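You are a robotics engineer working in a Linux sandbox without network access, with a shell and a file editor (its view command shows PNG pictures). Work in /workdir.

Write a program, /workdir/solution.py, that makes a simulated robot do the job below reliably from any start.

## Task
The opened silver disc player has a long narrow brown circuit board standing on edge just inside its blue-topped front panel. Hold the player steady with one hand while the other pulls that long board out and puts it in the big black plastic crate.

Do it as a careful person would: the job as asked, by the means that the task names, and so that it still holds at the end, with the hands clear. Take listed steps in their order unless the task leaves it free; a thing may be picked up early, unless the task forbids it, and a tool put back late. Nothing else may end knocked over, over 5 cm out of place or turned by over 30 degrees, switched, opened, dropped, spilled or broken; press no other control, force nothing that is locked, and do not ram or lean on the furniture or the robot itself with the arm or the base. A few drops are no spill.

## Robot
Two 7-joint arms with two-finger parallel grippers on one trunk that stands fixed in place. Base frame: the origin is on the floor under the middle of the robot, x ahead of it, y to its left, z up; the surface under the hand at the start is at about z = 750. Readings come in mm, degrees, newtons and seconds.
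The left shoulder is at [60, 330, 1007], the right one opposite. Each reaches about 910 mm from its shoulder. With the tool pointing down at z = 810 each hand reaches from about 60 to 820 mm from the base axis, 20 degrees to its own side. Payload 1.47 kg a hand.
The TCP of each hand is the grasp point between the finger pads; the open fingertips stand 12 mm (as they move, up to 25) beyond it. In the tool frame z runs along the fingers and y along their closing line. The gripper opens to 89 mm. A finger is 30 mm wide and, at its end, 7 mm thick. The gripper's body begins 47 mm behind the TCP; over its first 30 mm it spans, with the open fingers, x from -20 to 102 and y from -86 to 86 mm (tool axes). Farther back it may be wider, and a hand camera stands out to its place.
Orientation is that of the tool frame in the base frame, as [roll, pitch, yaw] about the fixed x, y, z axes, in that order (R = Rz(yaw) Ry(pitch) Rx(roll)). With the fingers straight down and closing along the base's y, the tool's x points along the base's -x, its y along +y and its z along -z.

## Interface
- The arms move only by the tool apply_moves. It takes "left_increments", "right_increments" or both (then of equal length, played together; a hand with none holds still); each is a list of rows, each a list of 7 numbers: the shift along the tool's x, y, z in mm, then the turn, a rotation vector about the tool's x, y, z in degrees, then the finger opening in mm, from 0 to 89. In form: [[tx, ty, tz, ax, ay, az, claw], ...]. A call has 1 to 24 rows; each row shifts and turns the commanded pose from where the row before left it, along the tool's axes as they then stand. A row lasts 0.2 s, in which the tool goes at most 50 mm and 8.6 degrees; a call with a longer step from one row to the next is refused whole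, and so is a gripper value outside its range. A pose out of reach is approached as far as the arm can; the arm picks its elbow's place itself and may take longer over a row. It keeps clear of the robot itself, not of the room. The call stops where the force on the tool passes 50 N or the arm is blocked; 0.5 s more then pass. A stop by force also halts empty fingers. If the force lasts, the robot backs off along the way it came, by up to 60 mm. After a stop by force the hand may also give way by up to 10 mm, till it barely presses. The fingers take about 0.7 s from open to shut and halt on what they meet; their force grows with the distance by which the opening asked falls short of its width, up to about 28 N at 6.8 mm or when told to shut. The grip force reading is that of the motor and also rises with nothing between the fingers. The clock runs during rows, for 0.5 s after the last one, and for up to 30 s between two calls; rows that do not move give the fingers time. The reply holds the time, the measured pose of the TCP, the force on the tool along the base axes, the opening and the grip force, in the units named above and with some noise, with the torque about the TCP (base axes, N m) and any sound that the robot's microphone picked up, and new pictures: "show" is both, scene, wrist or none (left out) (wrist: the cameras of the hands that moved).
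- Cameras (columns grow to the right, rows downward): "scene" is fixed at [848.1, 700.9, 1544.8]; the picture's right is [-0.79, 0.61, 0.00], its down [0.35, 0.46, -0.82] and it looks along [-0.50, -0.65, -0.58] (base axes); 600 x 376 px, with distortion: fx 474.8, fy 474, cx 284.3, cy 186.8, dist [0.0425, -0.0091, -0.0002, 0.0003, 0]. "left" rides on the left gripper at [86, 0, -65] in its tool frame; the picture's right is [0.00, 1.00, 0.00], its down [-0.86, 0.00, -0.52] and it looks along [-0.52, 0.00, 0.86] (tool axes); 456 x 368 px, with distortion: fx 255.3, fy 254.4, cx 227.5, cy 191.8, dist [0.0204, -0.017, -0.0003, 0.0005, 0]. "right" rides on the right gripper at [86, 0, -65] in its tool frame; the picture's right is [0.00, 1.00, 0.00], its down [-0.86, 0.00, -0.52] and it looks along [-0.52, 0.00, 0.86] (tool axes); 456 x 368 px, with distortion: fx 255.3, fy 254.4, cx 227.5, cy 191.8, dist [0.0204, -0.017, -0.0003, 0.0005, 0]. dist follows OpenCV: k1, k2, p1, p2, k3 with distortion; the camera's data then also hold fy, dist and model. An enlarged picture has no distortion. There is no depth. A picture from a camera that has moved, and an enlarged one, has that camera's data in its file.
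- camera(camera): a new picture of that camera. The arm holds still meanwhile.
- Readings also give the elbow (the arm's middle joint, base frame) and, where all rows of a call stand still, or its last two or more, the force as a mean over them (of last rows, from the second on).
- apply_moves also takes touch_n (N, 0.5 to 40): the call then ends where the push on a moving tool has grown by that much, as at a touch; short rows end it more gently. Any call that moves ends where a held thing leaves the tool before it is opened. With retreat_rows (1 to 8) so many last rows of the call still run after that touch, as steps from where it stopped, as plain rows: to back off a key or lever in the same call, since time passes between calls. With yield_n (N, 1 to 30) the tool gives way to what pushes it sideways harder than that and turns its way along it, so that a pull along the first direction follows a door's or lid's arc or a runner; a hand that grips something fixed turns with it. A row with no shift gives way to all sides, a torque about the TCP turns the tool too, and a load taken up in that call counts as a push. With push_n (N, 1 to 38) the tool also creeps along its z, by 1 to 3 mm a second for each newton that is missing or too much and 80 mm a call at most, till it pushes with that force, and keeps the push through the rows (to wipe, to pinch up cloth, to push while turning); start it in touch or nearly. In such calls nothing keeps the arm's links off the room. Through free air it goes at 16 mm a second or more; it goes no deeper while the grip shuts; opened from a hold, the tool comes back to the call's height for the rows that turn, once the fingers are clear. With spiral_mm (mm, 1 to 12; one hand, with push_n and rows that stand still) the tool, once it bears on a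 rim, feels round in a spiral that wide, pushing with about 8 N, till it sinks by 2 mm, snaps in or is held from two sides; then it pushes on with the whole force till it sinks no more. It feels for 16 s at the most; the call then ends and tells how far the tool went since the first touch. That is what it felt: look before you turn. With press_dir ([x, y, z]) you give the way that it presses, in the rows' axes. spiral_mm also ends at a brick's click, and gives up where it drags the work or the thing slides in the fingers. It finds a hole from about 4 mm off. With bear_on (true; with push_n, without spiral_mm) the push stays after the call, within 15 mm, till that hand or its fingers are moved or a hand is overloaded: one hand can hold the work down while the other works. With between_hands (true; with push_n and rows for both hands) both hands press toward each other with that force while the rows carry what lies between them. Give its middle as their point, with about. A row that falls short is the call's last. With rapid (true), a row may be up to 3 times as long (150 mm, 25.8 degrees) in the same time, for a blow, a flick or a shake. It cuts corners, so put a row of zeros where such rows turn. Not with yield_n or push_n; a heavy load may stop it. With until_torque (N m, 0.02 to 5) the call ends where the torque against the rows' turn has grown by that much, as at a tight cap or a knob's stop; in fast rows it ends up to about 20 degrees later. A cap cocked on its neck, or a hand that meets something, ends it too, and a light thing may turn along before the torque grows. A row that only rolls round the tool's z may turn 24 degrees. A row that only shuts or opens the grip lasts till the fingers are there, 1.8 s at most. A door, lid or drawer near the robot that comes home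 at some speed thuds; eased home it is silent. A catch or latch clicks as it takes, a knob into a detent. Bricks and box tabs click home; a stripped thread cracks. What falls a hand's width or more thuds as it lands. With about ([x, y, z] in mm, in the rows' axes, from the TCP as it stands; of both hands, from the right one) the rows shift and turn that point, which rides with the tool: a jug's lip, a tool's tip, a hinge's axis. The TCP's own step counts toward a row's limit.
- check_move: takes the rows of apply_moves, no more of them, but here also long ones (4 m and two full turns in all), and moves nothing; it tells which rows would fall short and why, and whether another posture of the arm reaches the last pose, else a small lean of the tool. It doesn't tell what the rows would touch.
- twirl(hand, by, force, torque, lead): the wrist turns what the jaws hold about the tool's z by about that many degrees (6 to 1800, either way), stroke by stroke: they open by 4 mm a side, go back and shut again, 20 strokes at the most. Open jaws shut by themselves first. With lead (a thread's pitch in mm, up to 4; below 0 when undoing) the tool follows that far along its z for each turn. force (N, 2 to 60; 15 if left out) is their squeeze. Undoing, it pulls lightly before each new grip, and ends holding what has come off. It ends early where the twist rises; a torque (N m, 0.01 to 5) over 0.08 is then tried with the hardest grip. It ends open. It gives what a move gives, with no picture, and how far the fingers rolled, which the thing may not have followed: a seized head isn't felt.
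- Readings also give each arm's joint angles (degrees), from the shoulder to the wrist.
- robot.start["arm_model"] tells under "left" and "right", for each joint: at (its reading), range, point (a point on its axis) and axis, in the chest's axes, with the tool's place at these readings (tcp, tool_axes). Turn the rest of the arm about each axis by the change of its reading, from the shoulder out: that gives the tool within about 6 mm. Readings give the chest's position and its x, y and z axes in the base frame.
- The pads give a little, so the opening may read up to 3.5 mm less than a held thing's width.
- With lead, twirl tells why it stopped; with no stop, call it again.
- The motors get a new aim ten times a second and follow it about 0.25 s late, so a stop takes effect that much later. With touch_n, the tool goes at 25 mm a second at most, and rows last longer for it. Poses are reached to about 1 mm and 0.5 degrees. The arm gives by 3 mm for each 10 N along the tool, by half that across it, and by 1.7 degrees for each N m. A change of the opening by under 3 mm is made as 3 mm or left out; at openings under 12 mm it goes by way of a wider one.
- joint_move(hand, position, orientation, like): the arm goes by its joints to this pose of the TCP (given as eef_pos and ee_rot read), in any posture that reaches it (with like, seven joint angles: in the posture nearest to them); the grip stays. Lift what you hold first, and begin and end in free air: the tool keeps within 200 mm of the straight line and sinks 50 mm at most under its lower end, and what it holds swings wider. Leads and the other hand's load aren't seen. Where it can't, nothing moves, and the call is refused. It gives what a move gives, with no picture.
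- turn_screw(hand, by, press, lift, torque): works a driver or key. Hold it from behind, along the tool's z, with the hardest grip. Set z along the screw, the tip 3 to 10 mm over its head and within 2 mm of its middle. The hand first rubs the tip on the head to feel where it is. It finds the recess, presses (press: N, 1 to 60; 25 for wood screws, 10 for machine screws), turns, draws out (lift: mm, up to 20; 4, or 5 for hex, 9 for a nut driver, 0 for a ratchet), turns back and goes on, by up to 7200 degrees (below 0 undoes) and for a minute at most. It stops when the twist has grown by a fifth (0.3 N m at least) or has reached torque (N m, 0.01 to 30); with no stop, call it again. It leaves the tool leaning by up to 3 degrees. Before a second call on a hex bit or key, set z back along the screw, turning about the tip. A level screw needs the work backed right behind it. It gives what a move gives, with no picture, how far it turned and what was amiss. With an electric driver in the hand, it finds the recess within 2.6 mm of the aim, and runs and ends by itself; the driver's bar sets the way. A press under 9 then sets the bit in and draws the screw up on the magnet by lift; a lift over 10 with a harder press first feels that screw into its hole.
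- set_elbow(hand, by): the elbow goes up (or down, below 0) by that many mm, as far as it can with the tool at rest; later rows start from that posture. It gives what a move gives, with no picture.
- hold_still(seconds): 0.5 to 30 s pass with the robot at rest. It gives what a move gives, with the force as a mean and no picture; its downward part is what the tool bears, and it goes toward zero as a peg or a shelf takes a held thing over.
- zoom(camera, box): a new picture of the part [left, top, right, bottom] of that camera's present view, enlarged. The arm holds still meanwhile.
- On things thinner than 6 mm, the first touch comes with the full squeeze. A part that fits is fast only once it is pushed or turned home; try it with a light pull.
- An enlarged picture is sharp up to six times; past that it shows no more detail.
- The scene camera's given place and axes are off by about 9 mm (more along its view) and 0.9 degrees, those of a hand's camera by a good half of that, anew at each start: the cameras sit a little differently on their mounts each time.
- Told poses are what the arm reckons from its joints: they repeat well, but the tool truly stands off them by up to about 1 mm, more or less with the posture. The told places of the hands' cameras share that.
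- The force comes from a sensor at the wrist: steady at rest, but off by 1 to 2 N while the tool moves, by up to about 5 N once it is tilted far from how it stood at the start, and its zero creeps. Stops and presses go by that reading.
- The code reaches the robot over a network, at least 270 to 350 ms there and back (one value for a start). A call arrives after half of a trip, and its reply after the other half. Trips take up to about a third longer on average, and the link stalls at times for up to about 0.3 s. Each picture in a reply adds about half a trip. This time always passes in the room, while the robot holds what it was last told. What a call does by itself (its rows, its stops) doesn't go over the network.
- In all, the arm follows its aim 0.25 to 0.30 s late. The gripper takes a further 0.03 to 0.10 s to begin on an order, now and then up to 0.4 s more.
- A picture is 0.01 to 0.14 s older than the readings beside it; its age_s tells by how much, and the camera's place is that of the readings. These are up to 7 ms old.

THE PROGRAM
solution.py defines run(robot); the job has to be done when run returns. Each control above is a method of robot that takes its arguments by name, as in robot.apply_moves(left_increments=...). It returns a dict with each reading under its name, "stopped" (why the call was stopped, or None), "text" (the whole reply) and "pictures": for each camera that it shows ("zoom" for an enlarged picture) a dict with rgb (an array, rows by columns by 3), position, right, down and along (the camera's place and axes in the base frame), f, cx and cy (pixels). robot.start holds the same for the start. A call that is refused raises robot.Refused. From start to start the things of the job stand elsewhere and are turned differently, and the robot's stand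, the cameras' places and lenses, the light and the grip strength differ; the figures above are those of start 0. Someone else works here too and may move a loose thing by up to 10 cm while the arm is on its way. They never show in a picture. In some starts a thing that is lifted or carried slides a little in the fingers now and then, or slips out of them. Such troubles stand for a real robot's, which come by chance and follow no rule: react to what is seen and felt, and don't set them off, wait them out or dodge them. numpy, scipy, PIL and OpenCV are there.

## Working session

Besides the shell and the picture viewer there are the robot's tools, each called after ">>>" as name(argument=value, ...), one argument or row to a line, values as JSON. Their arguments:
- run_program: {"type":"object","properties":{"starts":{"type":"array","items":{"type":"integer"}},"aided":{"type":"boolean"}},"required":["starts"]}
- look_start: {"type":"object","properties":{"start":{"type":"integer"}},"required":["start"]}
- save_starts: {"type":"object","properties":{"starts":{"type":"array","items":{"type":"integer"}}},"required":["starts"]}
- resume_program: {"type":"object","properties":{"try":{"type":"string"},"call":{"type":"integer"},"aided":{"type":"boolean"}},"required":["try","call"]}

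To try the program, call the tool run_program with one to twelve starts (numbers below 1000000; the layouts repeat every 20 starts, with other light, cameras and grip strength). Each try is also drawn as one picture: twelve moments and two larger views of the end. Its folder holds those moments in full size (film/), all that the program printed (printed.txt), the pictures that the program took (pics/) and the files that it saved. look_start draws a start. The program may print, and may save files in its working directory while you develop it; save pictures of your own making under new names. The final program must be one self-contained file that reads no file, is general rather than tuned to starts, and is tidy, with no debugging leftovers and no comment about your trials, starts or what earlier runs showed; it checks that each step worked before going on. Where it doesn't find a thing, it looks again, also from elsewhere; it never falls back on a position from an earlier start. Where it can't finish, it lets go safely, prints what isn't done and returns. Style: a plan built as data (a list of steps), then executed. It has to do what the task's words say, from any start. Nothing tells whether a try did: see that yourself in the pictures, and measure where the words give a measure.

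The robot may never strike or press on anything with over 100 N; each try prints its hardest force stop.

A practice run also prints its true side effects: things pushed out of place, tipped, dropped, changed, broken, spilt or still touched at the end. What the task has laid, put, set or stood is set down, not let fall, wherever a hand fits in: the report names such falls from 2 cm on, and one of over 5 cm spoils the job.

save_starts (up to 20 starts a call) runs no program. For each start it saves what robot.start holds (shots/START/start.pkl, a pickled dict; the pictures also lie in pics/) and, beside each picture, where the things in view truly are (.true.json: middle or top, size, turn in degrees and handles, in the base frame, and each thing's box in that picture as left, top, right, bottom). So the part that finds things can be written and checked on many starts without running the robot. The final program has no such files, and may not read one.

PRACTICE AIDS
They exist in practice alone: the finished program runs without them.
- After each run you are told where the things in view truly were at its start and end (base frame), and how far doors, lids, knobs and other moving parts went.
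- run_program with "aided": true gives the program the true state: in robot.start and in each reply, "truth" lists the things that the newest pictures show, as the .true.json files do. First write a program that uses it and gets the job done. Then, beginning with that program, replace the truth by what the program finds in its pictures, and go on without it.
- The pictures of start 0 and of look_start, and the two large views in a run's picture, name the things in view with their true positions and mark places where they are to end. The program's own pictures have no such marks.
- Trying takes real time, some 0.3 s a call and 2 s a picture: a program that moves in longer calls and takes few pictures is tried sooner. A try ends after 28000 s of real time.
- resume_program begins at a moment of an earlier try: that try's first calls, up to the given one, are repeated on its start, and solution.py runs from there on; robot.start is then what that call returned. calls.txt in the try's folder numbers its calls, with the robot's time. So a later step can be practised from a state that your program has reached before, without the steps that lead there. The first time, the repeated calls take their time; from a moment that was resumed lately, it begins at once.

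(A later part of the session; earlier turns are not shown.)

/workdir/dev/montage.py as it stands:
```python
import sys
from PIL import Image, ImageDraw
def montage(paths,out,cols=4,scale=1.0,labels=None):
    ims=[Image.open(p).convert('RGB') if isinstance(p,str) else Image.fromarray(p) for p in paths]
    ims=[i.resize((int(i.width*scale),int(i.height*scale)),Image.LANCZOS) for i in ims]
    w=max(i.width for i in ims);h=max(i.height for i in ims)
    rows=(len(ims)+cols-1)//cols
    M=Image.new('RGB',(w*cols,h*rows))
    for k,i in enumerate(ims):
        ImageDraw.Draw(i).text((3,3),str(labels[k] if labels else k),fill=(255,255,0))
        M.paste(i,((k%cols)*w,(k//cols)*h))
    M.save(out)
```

```bash
cd /workdir; ls; ls dev runs; cat dev/lib.py; cat dev/e8.py
```

```text
dev
pics
runs
shots
solution.py
start0
dev:
e1.py
e2.py
e3.py
e4.py
e5.py
e6.py
e7.py
e8.py
lib.py
m.png
m2.png
m_left.png
m_right.png
m_scene.png
mm.py
montage.py
place.py
tri.py
wire.py
wires.npy

runs:
002_start0
003_start0
004_start8
005_start2
006_start0
006_start1
006_start3
006_start4
006_start5
006_start6
006_start7
006_start9
007_start4
008_start21
009_start10
009_start11
009_start12
009_start13
009_start14
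009_start15
009_start16
009_start17
import numpy as np, cv2, pickle
from scipy.spatial.transform import Rotation as Rot
from PIL import Image

def rpy(r): return Rot.from_euler('xyz', r, degrees=True).as_matrix()
def down(xdir_deg, tilt=0.0):
    """tool pointing down, tool x along the given base heading; tilt about tool y"""
    a=np.radians(xdir_deg)
    x=np.array([np.cos(a),np.sin(a),0]); z=np.array([0,0,-1.]); y=np.cross(z,x)
    return np.column_stack([x,y,z])@Rot.from_euler('y',tilt,degrees=True).as_matrix()

class Rig:
    def __init__(s,robot):
        s.r=robot; s.last=robot.start; s.claw={h:min(89,robot.start[h+'_gripper_width']) for h in('left','right')}
    def pose(s,h): return np.array(s.last[h+'_eef_pos'],float), rpy(s.last[h+'_ee_rot'])
    def rows(s,h,p,R,claw=None,step=40,ang=7.5,n=None):
        p0,R0=s.pose(h)
        if claw is not None: s.claw[h]=claw
        rv=Rot.from_matrix(R0.T@R).as_rotvec(degrees=True)
        n=n or max(1,int(np.ceil(max(np.linalg.norm(p-p0)/step,np.linalg.norm(rv)/ang))))
        out=[];Rc=R0
        for i in range(n):
            out.append([*(Rc.T@((p-p0)/n)),*(rv/n),s.claw[h]])
            Rc=Rc@Rot.from_rotvec(rv/n,degrees=True).as_matrix()
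        return [[float(v) for v in r] for r in out]
    def go(s,h,p,R,claw=None,step=40,ang=7.5,**kw):
        rows=s.rows(h,np.array(p,float),R,claw,step,ang)
        for i in range(0,len(rows),24):
            s.last=s.r.apply_moves(**{h+'_increments':rows[i:i+24]},**kw)
            if s.last['stopped']: print('STOP',s.last['stopped']);break
        q,Q=s.pose(h)
        print(h,'at',q,'err',np.round(q-p,1),round(Rot.from_matrix(Q.T@R).magnitude()*57.3,1),'F',s.last[h+'_force'],'M',s.last[h+'_moment'],'w',s.last[h+'_gripper_width'],'J',s.last[h+'_joint angles'],'elb',s.last[h+'_elbow'])
        return s.last
    def grip(s,h,claw,n=1):
        s.claw[h]=claw
        s.last=s.r.apply_moves(**{h+'_increments':[[0,0,0,0,0,0,claw]]*n})
        print(h,'grip',s.last[h+'_gripper_width'],s.last[h+'_gripper_force'],'F',s.last[h+'_force'],'M',s.last[h+'_moment'],s.last[h+'_eef_pos'])
    def shot(s,cam,name,box=None):
        r=s.r.camera(camera=cam) if box is None else s.r.zoom(camera=cam,box=box)
        p=r['pictures'][cam if box is None else 'zoom']
        pickle.dump(p,open(name+'.pkl','wb')); Image.fromarray(p['rgb']).save(name+'.png')
        return p

def frame(robot):
    T=robot.start['truth']
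    T=T['things'] if isinstance(T,dict) and 'things' in T else T
    pl=[t for t in T if t['name']=='opened disc player'][0]
    c=np.array(pl['centre']);c[2]=0;a=np.radians(pl['yaw'])
    u=np.array([np.cos(a),np.sin(a),0]);v=np.array([-np.sin(a),np.cos(a),0]);Z=np.array([0,0,1.])
    return (lambda x,y,z: c+u*x+v*y+Z*z), pl['yaw']
def zoomat(g,h,name,pt,k=5):
    p=g.shot(h,name); H,W=p['rgb'].shape[:2]
    d=pt-p['position']; x=p['f']*(d@p['right'])/(d@p['along'])+p['cx']; y=p['f']*(d@p['down'])/(d@p['along'])+p['cy']
    w=W/k/2;hh=H/k/2
    x=np.clip(x,w,W-w);y=np.clip(y,hh,H-hh)
    g.shot(h,name+'z',[int(x-w),int(y-hh),int(x+w),int(y+hh)])
def truth(g):
    r=g.r.camera(camera='scene')
    T=r.get('truth',[]); T=T['things'] if isinstance(T,dict) and 'things' in T else T
    for t in T:
        if t['name'] in('opened disc player','long front panel board'): print('   TRUE',{k:v for k,v in t.items() if k not in('box',)})
def wiregrip(P,yaw,theta=20,psi=-35,s0=9.0,ztip=783,flip=False,noff=0.0):
    """pose whose pad edge passes (s0, 807) and whose lower tip corner is at ztip"""
    a=np.radians(yaw+psi); t=np.array([np.cos(a),np.sin(a),0]); n=np.array([-np.sin(a),np.cos(a),0]); Z=np.array([0,0,1.])
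    th=np.radians(theta); z=t*np.sin(th)-Z*np.cos(th); x=t*np.cos(th)+Z*np.sin(th)
    o=P(-86,-153,807)+t*s0+n*noff
    corner=o+z*(807-ztip)/np.cos(th)
    p=corner+15*x-25*z
    if flip: x=-x
    return p,np.column_stack([x,np.cross(z,x),z])
import io,contextlib,json
def run(robot):
    g=Rig(robot); P,yaw=frame(robot)
    T=robot.start['truth']; T=T['things'] if isinstance(T,dict) else T
    cr=np.array([t for t in T if t['name']=='plastic crate'][0]['centre'])
    log=open('log.txt','w'); seen={}
    def note(r,tag):
        T=r.get('truth',[]); T=T['things'] if isinstance(T,dict) else T
        for t in T:
            k=t['name']; c=np.array(t['centre'])
            if k in seen and np.linalg.norm(c-seen[k])>8 and 'panel board' not in k: print('MOVED',tag,k,seen[k],c,t.get('yaw'))
            seen[k]=c
        return T
    note(robot.start,'start')
    def shot(h,n):
        r=robot.camera(camera=h); p=r['pictures'][h]; p['tcp']=g.pose(h); p['truth']=note(r,n); p['width']=r.get(h+'_gripper_width')
        pickle.dump(p,open(n+'.pkl','wb'))
    def go(h,p,R,**kw):
        with contextlib.redirect_stdout(log): l=g.go(h,p,R,**kw)
        if l['stopped']: print('stop',h,np.round(g.pose(h)[0]-p,1),l['stopped'][:90],l[h+'_force'])
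        for x in l['text'].split('\n'):
            if 'heard' in x and 'pop' not in x: print(x)
    def grip(h,c):
        with contextlib.redirect_stdout(log): g.grip(h,c)
    pickle.dump(robot.start['pictures'],open('start.pkl','wb'))
    go('right',[cr[0]+40,cr[1],1150],down(180,31)); shot('right','C1')
    go('right',[cr[0]+60,cr[1]-40,1100],down(180))
    go('left',P(-20,0,1000),down(yaw+180)); shot('left','L1')
    go('left',P(20,-60,980),down(yaw+90)); shot('left','L2')
    RL=down(yaw+90)
    go('left',P(101,-125,860),RL,claw=18); shot('left','L3')
    go('left',P(101,-125,797),RL,touch_n=4); grip('left',0)
    g.last=robot.apply_moves(left_increments=[[0,0,1.5,0,0,0,0]]*2)
    go('right',P(-120,-20,1050),down(180),claw=89)
    go('right',P(-100,-40,940),down(180)); shot('right','R1')
    p,R=wiregrip(P,yaw,theta=25,s0=10)
    go('right',p-R[:,2]*130,R); shot('right','R2')
    go('right',p-R[:,2]*50,R); shot('right','R3')
    go('right',p-R[:,2]*35,R,claw=16)
    go('right',p,R,touch_n=4); grip('right',0)
    go('right',p+[0,0,15],R,step=1.5)
    go('right',p+[0,0,80],R,step=10); shot('right','R5')
    go('right',p+[0,-30,215],R,step=20); shot('right','R6')
    roll=Rot.from_rotvec((P(0,1,0)-P(0,0,0))*-12,degrees=True).as_matrix()
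    Q=Rot.from_euler('z',-4,degrees=True).as_matrix()@roll
    R2=Q@R
    q=np.array([cr[0]+135,cr[1]+70,p[2]+215])
    go('right',q,R2,step=20); shot('right','C3'); print('w',g.last['right_gripper_width'])
    cr=seen['plastic crate']
    q=np.array([cr[0]+135,cr[1]+70,p[2]+215]); go('right',q,R2,step=20)
    q[2]=p[2]+125; go('right',q,R2,touch_n=3); shot('right','C4')
    q=np.array([cr[0]+98,cr[1]+56,p[2]+100]); go('right',q,R2,touch_n=3)
    q[2]=p[2]-20; go('right',q,R2,touch_n=2.5); shot('right','C5'); print('w',g.last['right_gripper_width'],g.pose('right')[0]-cr)
    grip('right',24)
    q=g.pose('right')[0]; go('right',q-R2[:,2]*40,R2,touch_n=4); go('right',q-R2[:,2]*40+[0,0,150],R2,step=20)
    go('right',[cr[0]+40,cr[1],1100],down(180,31),claw=89); shot('right','C6')
    grip('left',18); go('left',P(101,-125,950),RL,step=20)
    truth(g)
```

```bash
cd /workdir; cat runs/009_start14/log.txt; echo; cat runs/009_start14/calls.txt | head -60; ls runs/009_start14
```

```text
right at [ 439.4 -182.6 1150.8] err [-0.6  0.4  0.8] 0.3 F [0.1, 0.1, 0.2] M [-0.01, -0.02, 0.0] w 88.8 J [31.9, 17.4, -22.4, 64.9, 14.2, 128.9, -165.5] elb [183.7, -276.0, 1272.0]
right at [ 460.  -223.4 1100.1] err [ 0.  -0.4  0.1] 0.3 F [0.3, -0.2, 0.0] M [0.01, 0.03, 0.0] w 88.8 J [36.8, -12.8, -19.0, 107.7, -4.0, 84.6, -161.3] elb [56.9, -353.9, 1304.0]
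left at [395.2 221.  999.2] err [ 0.  -0.4 -0.8] 0.1 F [-0.1, -0.1, 0.4] M [0.0, 0.01, 0.01] w 88.8 J [39.5, -25.3, -18.4, 134.7, -8.4, 69.8, -30.3] elb [9.0, 394.1, 1293.0]
left at [422.4 288.9 979.7] err [-0.2  0.8 -0.3] 0.2 F [0.1, 0.2, 0.1] M [-0.01, 0.01, 0.02] w 88.8 J [55.1, -29.0, -42.2, 134.8, -20.4, 68.8, -121.8] elb [27.0, 439.0, 1282.1]
left at [430.6 391.2 859.9] err [-0.6 -0.4 -0.1] 0.2 F [-0.1, 0.3, 0.2] M [-0.04, 0.0, 0.02] w 17.8 J [54.4, -18.2, -63.8, 144.5, -22.8, 46.2, -137.9] elb [57.9, 414.1, 1293.0]
left at [431.1 391.6 797.8] err [-0.1 -0.   0.8] 0.2 F [0.1, 0.2, 0.1] M [-0.03, 0.02, 0.02] w 17.8 J [85.5, -11.4, -97.2, 147.5, -21.1, 32.7, -139.8] elb [106.9, 398.2, 1293.0]
left grip 1.9 24.9 F [-0.3, -0.8, 0.0] M [-0.01, -0.05, 0.0] [430.9, 391.4, 797.6]
right at [ 468.9  149.3 1049.1] err [ 1.2 -0.4 -0.9] 0.1 F [0.1, 0.0, 0.2] M [0.0, 0.02, 0.0] w 88.8 J [52.5, 35.5, -5.5, 54.1, 3.2, 90.6, -131.8] elb [192.9, -164.1, 1214.8]
right at [472.7 177.9 939.3] err [-0.4  0.4 -0.7] 0.1 F [0.1, 0.0, -0.1] M [0.0, 0.01, 0.0] w 88.8 J [53.2, 39.9, -3.7, 64.8, 2.5, 75.4, -130.2] elb [200.1, -148.9, 1197.9]
right at [558.8 221.4 929.8] err [ 0.4 -0.1 -0. ] 0.4 F [-0.1, -0.1, 0.1] M [-0.01, -0.01, -0.01] w 88.8 J [49.0, 46.8, -10.0, 61.8, 30.4, 57.4, -59.5] elb [230.3, -148.0, 1170.0]
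right at [558.3 255.5 856.6] err [-0.7  0.2 -0.7] 0.2 F [-0.4, 0.7, -0.4] M [-0.09, -0.03, -0.02] w 88.8 J [51.1, 57.7, -11.1, 54.9, 33.2, 53.3, -59.1] elb [241.0, -122.0, 1119.9]
right at [560.2 261.6 844.9] err [ 1.1 -0.1  1.2] 0.4 F [0.1, 0.1, 0.1] M [-0.04, 0.01, 0.0] w 15.5 J [51.2, 60.1, -10.9, 52.6, 32.8, 52.5, -58.7] elb [243.0, -118.0, 1108.0]
right at [559.  276.2 812.4] err [-0.4 -0.3  0.4] 0.2 F [0.1, 0.0, 0.7] M [-0.05, 0.02, 0.01] w 15.5 J [50.8, 66.6, -9.8, 46.0, 32.5, 52.1, -57.4] elb [250.1, -111.0, 1075.9]
right grip 4.8 26.3 F [-1.4, -1.2, 0.1] M [-0.02, -0.09, -0.09] [558.7, 275.8, 812.0]
right at [560.3 276.8 826.4] err [ 0.9  0.3 -0.6] 0.3 F [0.1, 0.2, -0.3] M [0.0, -0.02, 0.0] w 4.8 J [50.8, 66.4, -10.2, 44.1, 31.6, 54.2, -56.1] elb [250.1, -111.8, 1076.9]
right at [559.9 276.8 891.4] err [ 0.5  0.3 -0.6] 0.5 F [-0.1, -0.1, -0.3] M [0.03, -0.06, -0.01] w 4.8 J [49.7, 64.2, -10.2, 37.6, 29.5, 62.6, -52.4] elb [252.0, -118.0, 1087.9]
right at [ 556.8  245.  1026.6] err [-2.6 -1.5 -0.4] 0.3 F [-0.3, -0.1, 0.3] M [0.0, -0.09, -0.02] w 4.8 J [45.5, 61.2, -8.7, 20.9, 25.7, 80.7, -46.9] elb [262.9, -135.0, 1102.8]
right at [ 558.2  217.8 1027.7] err [ 23.2 330.8   0.7] 11.6 F [-0.1, 0.1, 0.0] M [0.0, -0.05, 0.0] w 4.8 J [40.0, 73.6, -18.9, -3.4, 38.4, 91.9, -43.8] elb [297.2, -153.0, 1042.0]
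right at [ 558.5  215.3 1029.2] err [ 23.5 328.3   2.2] 11.7 F [0.0, 0.1, -0.3] M [0.01, -0.03, 0.0] w 4.8 J [39.7, 73.7, -18.9, -4.0, 38.4, 92.2, -43.8] elb [298.1, -154.1, 1042.0]
right at [ 558.7  214.3 1029.3] err [ 23.7 327.3  92.3] 11.7 F [0.1, 0.1, -0.3] M [0.01, -0.03, 0.0] w 4.8 J [39.8, 73.3, -18.8, -3.3, 38.4, 92.4, -43.9] elb [298.0, -154.1, 1044.0]
right at [ 559.4  213.1 1028.6] err [ 61.4 340.1 116.6] 11.7 F [0.0, 0.2, -0.2] M [-0.01, -0.04, 0.0] w 4.8 J [39.6, 73.4, -18.8, -3.5, 38.4, 92.5, -44.0] elb [298.0, -155.0, 1043.2]
right at [ 559.5  212.  1027.3] err [ 61.5 339.  235.3] 11.7 F [-0.1, 0.2, -0.4] M [0.01, -0.05, -0.01] w 4.8 J [39.4, 73.9, -18.7, -4.2, 38.4, 92.7, -43.9] elb [298.8, -156.1, 1041.0]
right grip 24.1 0.0 F [0.0, 0.2, 0.1] M [-0.05, 0.0, 0.0] [559.5, 211.7, 1027.4]
right at [ 560.5  209.9 1030.6] err [ -1.1  21.3 -29.4] 10.8 F [0.2, 0.0, 0.1] M [-0.02, 0.03, 0.01] w 24.1 J [38.9, 73.8, -18.1, -4.3, 38.9, 92.9, -44.0] elb [300.0, -156.9, 1040.9]
right at [ 560.7  200.5 1111.5] err [ -0.9  11.9 -98.5] 5.9 F [-0.1, 0.0, 0.4] M [-0.04, -0.01, -0.01] w 24.1 J [41.8, 53.5, -14.8, 22.2, 37.6, 87.6, -47.1] elb [266.9, -163.0, 1140.0]
right at [ 440.  -183.2 1099.8] err [ 0.  -0.2 -0.2] 0.3 F [-0.1, 0.3, -0.1] M [-0.03, 0.0, 0.01] w 88.8 J [30.1, 13.7, -17.5, 78.3, 11.5, 118.8, -165.4] elb [169.9, -284.8, 1280.2]
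left grip 18.1 0.0 F [0.3, 0.3, -0.3] M [-0.04, 0.05, 0.0] [432.3, 392.0, 797.0]
left at [430.5 391.5 947.6] err [-0.7 -0.1 -2.4] 0.2 F [-0.2, 0.2, -0.4] M [-0.04, 0.0, 0.01] w 18.1 J [50.9, -30.3, -54.0, 136.4, -26.7, 64.9, -132.9] elb [16.2, 451.2, 1276.1]

1 2.5 s apply_moves
2 2.9 s camera
3 5.0 s apply_moves
4 9.3 s apply_moves
5 9.7 s camera
6 13.4 s apply_moves
7 13.7 s camera
8 15.7 s apply_moves
9 16.0 s camera
10 19.6 s apply_moves
11 21.2 s apply_moves
12 22.5 s apply_moves
13 26.6 s apply_moves
14 28.3 s apply_moves
15 28.6 s camera
16 32.4 s apply_moves
17 32.7 s camera
18 34.6 s apply_moves
19 35.0 s camera
20 36.8 s apply_moves
21 39.4 s apply_moves
22 40.7 s apply_moves
23 43.8 s apply_moves
24 46.4 s apply_moves
25 46.8 s camera
26 49.5 s apply_moves
27 49.8 s camera
28 51.4 s apply_moves
29 51.8 s camera
30 53.0 s apply_moves
31 54.2 s apply_moves
32 54.6 s camera
33 55.9 s apply_moves
34 57.0 s apply_moves
35 57.4 s camera
36 58.9 s apply_moves
37 60.0 s apply_moves
38 62.2 s apply_moves
39 65.8 s apply_moves
40 66.2 s camera
41 68.1 s apply_moves
42 70.6 s apply_moves
43 71.0 s camera
C1.pkl
C3.pkl
C4.pkl
C5.pkl
C6.pkl
L1.pkl
L2.pkl
L3.pkl
R1.pkl
R2.pkl
R3.pkl
R5.pkl
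R6.pkl
calls.txt
film
film.png
log.txt
pics
printed.txt
solution.py
start.pkl
```

```bash
cd /workdir; python3 - <<'E'
import pickle,json
s=pickle.load(open('shots/0/start.pkl','rb'))
print(s.keys())
print(json.dumps(s['arm_model'],indent=None))
print(s['text'][:1500])
E
cat dev/mm.py; cat dev/tri.py; cat runs/009_start15/log.txt | cut -c1-200; cat runs/009_start15/printed.txt | grep -v MOVED
```

```text
dict_keys(['stopped', 'text', 'time', 'left_eef_pos', 'left_ee_rot', 'left_force', 'left_moment', 'left_gripper_width', 'left_gripper_force', 'left_joint angles', 'left_elbow', 'right_eef_pos', 'right_ee_rot', 'right_force', 'right_moment', 'right_gripper_width', 'right_gripper_force', 'right_joint angles', 'right_elbow', 'chest position', 'chest axes', 'pictures', 'arm_model'])
{"left": {"at": [78.73, -44.61, -30.24, 114.5, -21.46, 104.9, -129.54], "range": [[-175.0, 175.0], [-116.0, 118.0], [-175.0, 175.0], [-3.0, 181.0], [-175.0, 175.0], [-95.0, 178.0], [-175.0, 175.0]], "point": [[60.0, 330.0, 0.0], [60.0, 330.0, 0.0], [19.8, 531.8, 208.6], [52.0, 505.3, 240.4], [273.0, 282.5, 398.1], [273.0, 282.5, 398.1], [321.4, 224.0, 301.1]], "axis": [[0.0, 0.0, -1.0], [0.9807, 0.1954, 0.0], [0.1372, -0.6888, -0.7119], [0.7772, 0.5204, -0.3537], [-0.6157, 0.7449, -0.2569], [0.7708, 0.6371, -0.0001], [0.0002, -0.0002, 1.0]], "slides": [false, false, false, false, false, false, false], "tcp": [321.3, 224.0, 151.3], "tool_axes": [[-1.0, -0.0006, 0.0002], [-0.0006, 1.0, 0.0002], [-0.0002, 0.0002, -1.0]]}, "right": {"at": [42.08, -9.56, 4.56, 81.24, 0.8, 108.3, -133.21], "range": [[-175.0, 175.0], [-116.0, 118.0], [-175.0, 175.0], [-3.0, 181.0], [-175.0, 175.0], [-95.0, 178.0], [-175.0, 175.0]], "point": [[60.0, -330.0, 0.0], [60.0, -330.0, 0.0], [23.9, -362.6, 288.9], [59.4, -324.9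, 297.6], [264.5, -104.8, 478.7], [264.5, -104.8, 478.7], [316.5, -49.3, 381.7]], "axis": [[0.0, 0.0, 1.0], [-0.6701, 0.7423, 0.0], [-0.1233, -0.1113, 0.9861], [-0.7262, 0.6874, -0.0132], [0.6497, 0.6924, 0.3138], [-0.7293, 0.6842, 0.0001], [-0.0002, 0.0, -1.0]], "slides": [false, false, false, false, false, false, false], "tcp": [316.4, -49.3, 231.9], "tool_axes": [[-1.0, -0.0007, 0.0002], [-0.0007, 1.0, 0.0], [-0.0002, 0.0, -1.0]]}}
time: 0.0
left_eef_pos: [321.3, 224.0, 1158.3]
left_ee_rot: [-180.0, 0.0, -179.9]
left_force: [0.0, 0.0, 0.0]
left_moment: [0.0, 0.0, 0.0]
left_gripper_width: 88.8
left_gripper_force: 0.0
left_joint angles: [78.7, -44.6, -30.2, 114.5, -21.5, 104.9, -129.5]
left_elbow: [52.2, 505.1, 1247.0]
right_eef_pos: [316.4, -49.2, 1238.9]
right_ee_rot: [180.0, 0.0, -179.9]
right_force: [0.0, 0.0, 0.0]
right_moment: [0.0, 0.0, 0.0]
right_gripper_width: 88.8
right_gripper_force: 0.1
right_joint angles: [42.1, -9.6, 4.6, 81.2, 0.8, 108.3, -133.2]
right_elbow: [60.1, -324.9, 1305.0]
chest position: [0.0, -0.1, 1006.8]
chest axes: [[1.0, 0.0004, 0.0], [-0.0004, 1.0, 0.0], [0.0, 0.0, 1.0]]
import sys,glob; sys.path.insert(0,'/workdir/dev')
from montage import montage
d=sys.argv[1]; cols=int(sys.argv[2]); sc=float(sys.argv[3]); n=sys.argv[4:]
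d=sorted(glob.glob('/workdir/runs/'+d+'*'))[0]
fs=[]
for x in n: fs+=sorted(glob.glob(d+'/'+x+'.png'))
montage(fs,'/workdir/dev/m.png',cols,sc,[f.split('/')[-1][:-4] for f in fs])
import pickle,numpy as np,cv2
from scipy.optimize import least_squares
from scipy.spatial.transform import Rotation as Rot
def L(n): return pickle.load(open(('runs/003_start0/' if n[0]=='b' else 'runs/002_start0/')+n+'.pkl','rb'))
W,H=592,484
def m2(n,x,y):
    k=int(n[1])-1
    return (n,((x-(k%3)*W+.5)/1.3-.5,(y-(k//3)*H+.5)/1.3-.5))
def m1(n,x,y):
    k=int(n[1])-1
    return (n,((x-(k%3)*592+.5)/1.3-.5,(y-(k//3)*478+.5)/1.3-.5))
obs={
'panel_in_-y':[m2('b1z',260,453),m2('b2z',848,449),m2('b3z',1444,447),m2('b6z',1502,861),m2('b7z',349,1331),m1('b4',294,937),m1('a1',528,221),m1('a3',1709,289),m1('a6',1465,772),m1('a5',877,900),m1('a8',683,1330),m1('a9',1396,1187)],
'panel_out_-y':[m2('b1z',82,453),m2('b2z',671,448),m2('b3z',1267,446),m2('b6z',1430,909),m2('b7z',307,1370),m1('b4',263,937),m1('a1',520,244),m1('a3',1699,315),m1('a6',1430,772),m1('a5',854,900),m1('a9',1377,1187)],
'panel_in_+y':[m2('b9z',1337,1349),m2('b5z',847,497),m1('a1',61,220),m1('a4',191,765)],
'panel_out_+y':[m2('b9z',1356,1401),m2('b5z',599,499),m1('a1',68,243),m1('a4',195,793)],
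'board_top_in_-y':[m2('b1z',286,333),m2('b2z',874,329),m2('b3z',1471,328),m2('b6z',1469,789),m2('b7z',294,1283)],
'board_top_in_+y':[m2('b9z',1449,1314),m2('b5z',873,629),m1('a4',228,756),m1('a1',88,216)],
'board_bot_in_+y':[m2('b9z',1465,1157),m1('a4',237,725),m1('a1',106,196)],
'board_bot_in_-y':[m2('b6z',1476,649),m2('b7z',286,1117)],
'wire1_plug':[m2('b1z',398,179),m2('b2z',978,175),m2('b3z',1591,177),m2('b6z',1544,604),m2('b7z',332,1058)],
'wire1_end':[m2('b6z',1423,720),m2('b7z',233,1225)],
'wire2_end':[m2('b6z',1439,731),m2('b7z',253,1229)],
'wall_top_front_-y':[m2('b6z',1505,727),m2('b7z',333,1187),m2('b1z',262,296)],
'wall_top_front_+y':[m2('b9z',1355,1275),m1('a4',198,749)],
'floor_front_+y':[m2('b9z',1383,1130),m1('a4',215,720)],
'psu_hole':[m2('b1z',532,95),m2('b2z',1114,90),m2('b3z',1725,94),m1('a6',1523,700),m1('b4',343,855),m1('a1',485,157)],
'psu_hole2':[m1('b1',380,45),m1('b2',980,48),m1('b3',1560,47),m1('b4',352,775),m1('b7',179,1140),m1('b6',1386,676),m1('a2',1014,195),m1('a3',1525,195),m1('a6',1533,570),m1('a8',726,1186)],
'green_hole':[m2('b9z',1443,1013),m1('b5',972,619),m1('a4',233,666),m1('a7',357,996),m1('a1',100,151),m1('a2',625,187)],
'green_hole2':[m1('b9',1562,1150),m1('b8',707,1101),m1('b5',956,743),m1('a4',350,666),m1('a5',945,541),m1('a1',188,151),m1('a2',743,187)],
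'rear_top_-y':[m1('a8',940,1325),m1('a9',1573,1184)],
'side_top_rear':[m1('a8',938,1299),m1('a9',1573,1175)],
}
c=np.array([434.,288,0]);a=np.radians(124);Rl=Rot.from_euler('z',a).as_matrix()
cams={n:L(n) for o in obs.values() for n,_ in o}
def proj(p,X,d):
    R=np.column_stack([p['right'],p['down'],p['along']])
    pos=p['position']+R@d[:3]; R=R@Rot.from_rotvec(d[3:6],degrees=True).as_matrix()
    q=R.T@(X-pos); x,y=q[:2]/q[2]
    if 'dist' in p:
        k=p['dist'];r2=x*x+y*y;s=1+k[0]*r2+k[1]*r2*r2
        x,y=x*s+2*k[2]*x*y+k[3]*(r2+2*x*x),y*s+k[2]*(r2+2*y*y)+2*k[3]*x*y
    return np.array([p['f']*x+p['cx'],p.get('fy',p['f'])*y+p['cy']])
names=list(obs)
def res(v):
    r=[]
    for i,k in enumerate(names):
        X=c+Rl@v[6+3*i:9+3*i]
        for n,uv in obs[k]: r+=list((proj(cams[n],X,v)-uv)*255/cams[n]['f'])
    return np.r_[r,v[:3]/5*.5,v[3:6]/.5*.5]
v=np.r_[np.zeros(6),np.tile([-80,0,790],len(names))]
s=least_squares(res,v,loss='soft_l1')
print(np.round(s.x[:6],2),np.std(s.fun))
for i,k in enumerate(names): print(k,np.round(s.x[6+3*i:9+3*i],1))
print({k:v for k,v in cams['b1z'].items() if k!='rgb'})
right at [ 439.9 -183.  1150.5] err [-0.1  0.   0.5] 0.3 F [0.7, -0.3, -0.2] M [0.06, 0.12, -0.03] w 88.9 J [29.1, 17.1, -18.5, 65.1, 13.3, 128.6, -164.6] elb [184.9, -279.1, 1272.2]
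right at [ 460.5 -222.4 1099.5] err [ 0.5  0.6 -0.5] 0.3 F [0.1, 0.1, -0.2] M [-0.02, 0.02, 0.0] w 88.9 J [33.0, -12.5, -15.6, 107.8, -3.4, 84.4, -161.7] elb [55.9, -348.9, 1304.0]
left at [ 395.   221.4 1000.1] err [-0.2 -0.   0.1] 0.1 F [-0.3, 0.3, 0.5] M [-0.04, -0.04, 0.01] w 88.9 J [37.4, -25.2, -16.7, 134.7, -7.4, 69.7, -31.2] elb [6.0, 390.1, 1293.9]
left at [422.5 288.1 981.2] err [-0.1 -0.   1.2] 0.1 F [-0.7, -0.3, 0.0] M [0.04, -0.1, 0.0] w 88.9 J [51.4, -27.6, -39.0, 134.8, -18.2, 68.3, -123.4] elb [24.2, 428.0, 1286.0]
left at [431.3 392.3 859.6] err [ 0.1  0.7 -0.4] 0.2 F [-0.3, 0.0, -0.2] M [-0.01, -0.05, 0.01] w 18.0 J [51.6, -16.5, -61.1, 144.6, -20.7, 45.4, -139.6] elb [58.9, 405.0, 1295.0]
left at [431.4 391.7 797.5] err [0.2 0.1 0.5] 0.2 F [-0.4, 0.5, 0.2] M [-0.08, -0.06, 0.01] w 18.0 J [61.6, 3.9, -70.2, 147.8, 7.4, 31.2, -161.0] elb [121.1, 319.9, 1298.0]
left grip 2.2 24.7 F [-0.3, 0.4, 0.9] M [-0.22, 0.12, -0.03] [431.4, 391.6, 797.6]
right at [ 468.2  148.3 1050.9] err [ 0.5 -1.4  0.9] 0.3 F [-0.2, -0.3, -0.1] M [0.04, -0.04, 0.0] w 88.9 J [50.7, 34.9, -2.2, 54.7, 1.5, 90.3, -131.4] elb [194.9, -167.9, 1217.0]
right at [472.5 177.8 940.1] err [-0.6  0.3  0.1] 0.4 F [0.2, 0.1, -0.1] M [-0.02, 0.02, 0.0] w 88.9 J [51.3, 39.9, -0.8, 64.7, 0.7, 75.5, -129.1] elb [203.1, -152.0, 1198.1]
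right at [558.2 221.7 930.7] err [-0.2  0.2  0.9] 0.2 F [-0.3, -0.2, -0.1] M [0.04, -0.07, 0.01] w 88.9 J [47.9, 46.1, -7.7, 62.8, 28.1, 56.2, -58.5] elb [231.1, -151.0, 1172.8]
right at [558.3 255.4 856.7] err [-0.7  0.1 -0.6] 0.3 F [-0.1, -0.2, -0.5] M [0.06, -0.05, 0.02] w 88.9 J [48.6, 57.0, -5.8, 55.7, 27.8, 51.6, -57.5] elb [245.0, -127.9, 1122.9]
right at [558.8 262.4 843.2] err [-0.3  0.7 -0.5] 0.3 F [0.0, -0.1, 0.0] M [0.01, -0.03, 0.03] w 15.8 J [48.5, 60.1, -5.4, 52.5, 27.8, 51.8, -56.7] elb [248.8, -124.1, 1108.0]
right at [560.3 276.1 812.3] err [ 0.9 -0.4  0.3] 0.2 F [-0.1, 0.0, 0.4] M [0.0, -0.05, 0.02] w 15.8 J [48.8, 66.6, -5.1, 45.8, 26.9, 51.3, -55.4] elb [254.1, -115.1, 1075.1]
right grip 4.7 26.2 F [-2.6, -2.2, 0.0] M [0.08, -0.13, -0.06] [558.8, 276.0, 811.3]
right at [560.5 276.6 827.2] err [1.1 0.1 0.2] 0.4 F [-1.2, 2.4, -0.3] M [0.14, -0.08, 0.03] w 4.3 J [48.5, 65.9, -4.9, 44.5, 26.6, 53.5, -55.0] elb [255.0, -116.9, 1079.0]
STOP stopped in row 6 (right hand): the held thing left the tool; the commanded pose is now the measured one
right at [559.8 275.2 881.9] err [  0.4  -1.3 -10.1] 0.3 F [0.1, -0.3, 0.0] M [0.05, 0.0, 0.03] w 0.0 J [48.1, 62.8, -5.2, 41.3, 25.0, 59.5, -52.3] elb [253.2, -121.2, 1093.9]
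right at [ 558.8  245.2 1026.9] err [-0.6 -1.3 -0.1] 0.5 F [0.0, -0.1, 0.0] M [0.02, -0.02, 0.03] w 0.0 J [43.7, 60.1, 0.5, 22.8, 17.5, 79.0, -45.8] elb [262.0, -135.9, 1108.0]
right at [ 535.4 -111.8 1029.7] err [0.4 1.2 2.7] 0.5 F [0.2, -0.2, -0.2] M [0.06, 0.0, 0.07] w 0.0 J [25.1, 4.7, -14.9, 107.4, 39.1, 70.2, -87.7] elb [132.9, -311.1, 1295.1]
right at [ 534.9 -112.7 1026.8] err [-0.1  0.3 -0.2] 0.5 F [0.0, -0.2, 0.0] M [0.04, -0.04, 0.05] w 0.0 J [25.1, 4.5, -14.9, 108.1, 39.2, 69.4, -87.6] elb [131.9, -311.0, 1295.0]
right at [ 535.3 -113.   937.2] err [0.3 0.  0.2] 0.3 F [0.0, -0.1, -0.1] M [0.02, -0.04, 0.05] w 0.0 J [24.5, 9.7, -13.4, 115.9, 44.9, 59.5, -97.7] elb [156.0, -300.0, 1286.9]
right at [ 497.6 -126.   912.5] err [-0.4  1.   0.5] 0.3 F [-0.1, -0.1, -0.2] M [0.05, -0.04, 0.04] w 0.0 J [24.5, 4.8, -13.1, 126.0, 46.3, 55.1, -101.6] elb [133.9, -310.0, 1294.9]
right at [ 497.8 -127.   791.6] err [-0.2  0.  -0.4] 0.3 F [0.0, 0.0, 0.0] M [0.02, -0.03, 0.05] w 0.0 J [27.3, 20.4, -14.6, 127.0, 61.9, 46.9, -119.0] elb [199.1, -272.8, 1264.2]
right grip 23.8 0.0 F [-0.7, -0.2, 2.4] M [0.08, -0.05, 0.04] [497.9, -126.7, 792.7]
right at [ 500.1 -150.9  824.1] err [ 0.1 -1.1 -1.2] 0.3 F [-0.1, -0.2, -0.1] M [0.05, -0.04, 0.04] w 24.1 J [26.0, 15.5, -17.0, 127.6, 55.9, 50.6, -115.4] elb [181.0, -288.0, 1275.9]
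right at [ 500.9 -149.4  975.4] err [0.9 0.4 0.1] 0.3 F [-0.1, -0.2, -0.4] M [0.08, -0.04, 0.03] w 24.1 J [25.7, -0.3, -18.1, 121.4, 39.9, 64.0, -95.7] elb [109.9, -323.9, 1300.0]
right at [ 439.9 -182.5 1099.7] err [-0.1  0.5 -0.3] 0.3 F [0.6, 0.1, 0.0] M [0.02, 0.09, 0.01] w 88.9 J [23.6, 13.2, -9.7, 78.6, 10.6, 118.4, -164.1] elb [171.1, -290.9, 1281.1]
left grip 18.0 0.0 F [-0.8, 0.3, 0.5] M [-0.04, -0.12, 0.0] [432.7, 392.1, 796.5]
left at [430.8 392.  950.3] err [-0.4  0.4  0.3] 0.1 F [0.0, 0.1, -0.1] M [-0.02, -0.01, 0.0] w 18.0 J [47.0, -28.0, -50.8, 136.2, -23.8, 64.2, -135.4] elb [15.8, 437.0, 1281.0]
stop right [  0.4  -1.3 -10.1] stopped in row 6 (right hand): the held thing left the tool; the commanded pose is now the [0.1, -0.3, 0.0]
w 0.0
w 0.0 [ 97.8  56.  -43.4]
   TRUE {'name': 'opened disc player', 'centre': [385.0, 239.0, 778.0], 'size': [217.0, 350.0, 56.0], 'yaw': 124.0, 'tilt': 0, 'foot_top_z': [750.0, 806.0]}
   TRUE {'name': 'long front panel board', 'centre': [431.0, 194.0, 781.0], 'size': [25.0, 327.0, 56.0], 'yaw': 131.0, 'tilt': 64, 'foot_top_z': [749.0, 812.0]}
```

View /workdir/runs/009_start15/film.png

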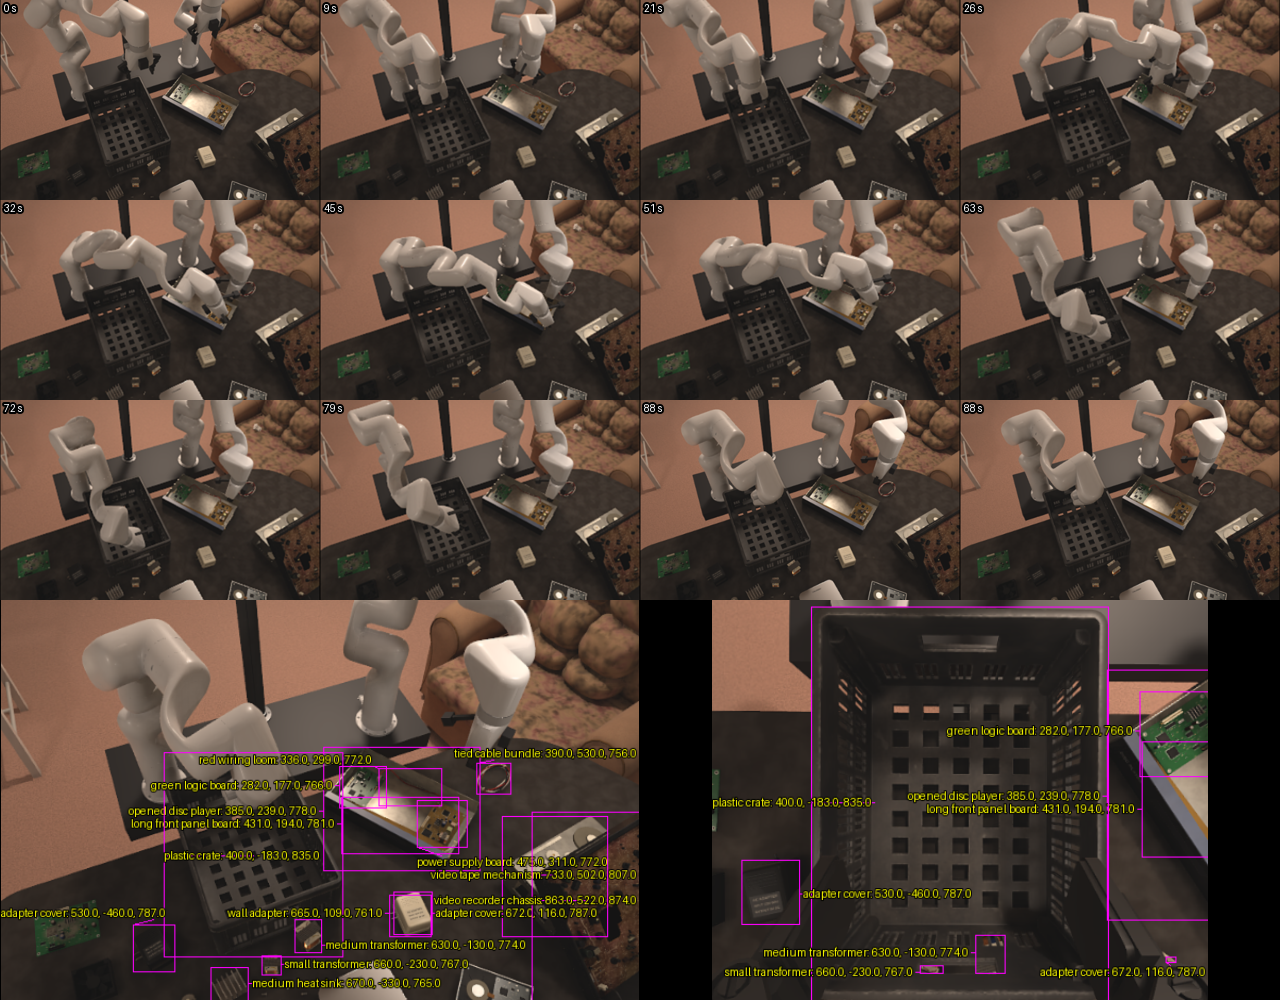

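```bash
cd /workdir; python3 - <<'E'
import pickle,numpy as np,cv2
ims=[]
for s,n in [(15,'R1'),(15,'R2'),(15,'R3'),(15,'R5'),(16,'R5'),(16,'R6'),(16,'C4'),(16,'C5'),(16,'C6')]:
    p=pickle.load(open(f'runs/009_start{s}/{n}.pkl','rb'))
    im=cv2.resize(p['rgb'],None,fx=1.25,fy=1.25,interpolation=cv2.INTER_CUBIC)
    cv2.putText(im,f'{s} {n}',(5,15),0,.5,(255,255,0),1); ims.append(im)
m=np.vstack([np.hstack(ims[i:i+3]) for i in (0,3,6)])
cv2.imwrite('dev/m.png',m[:,:,::-1])
E
```

```text
(no output)
```

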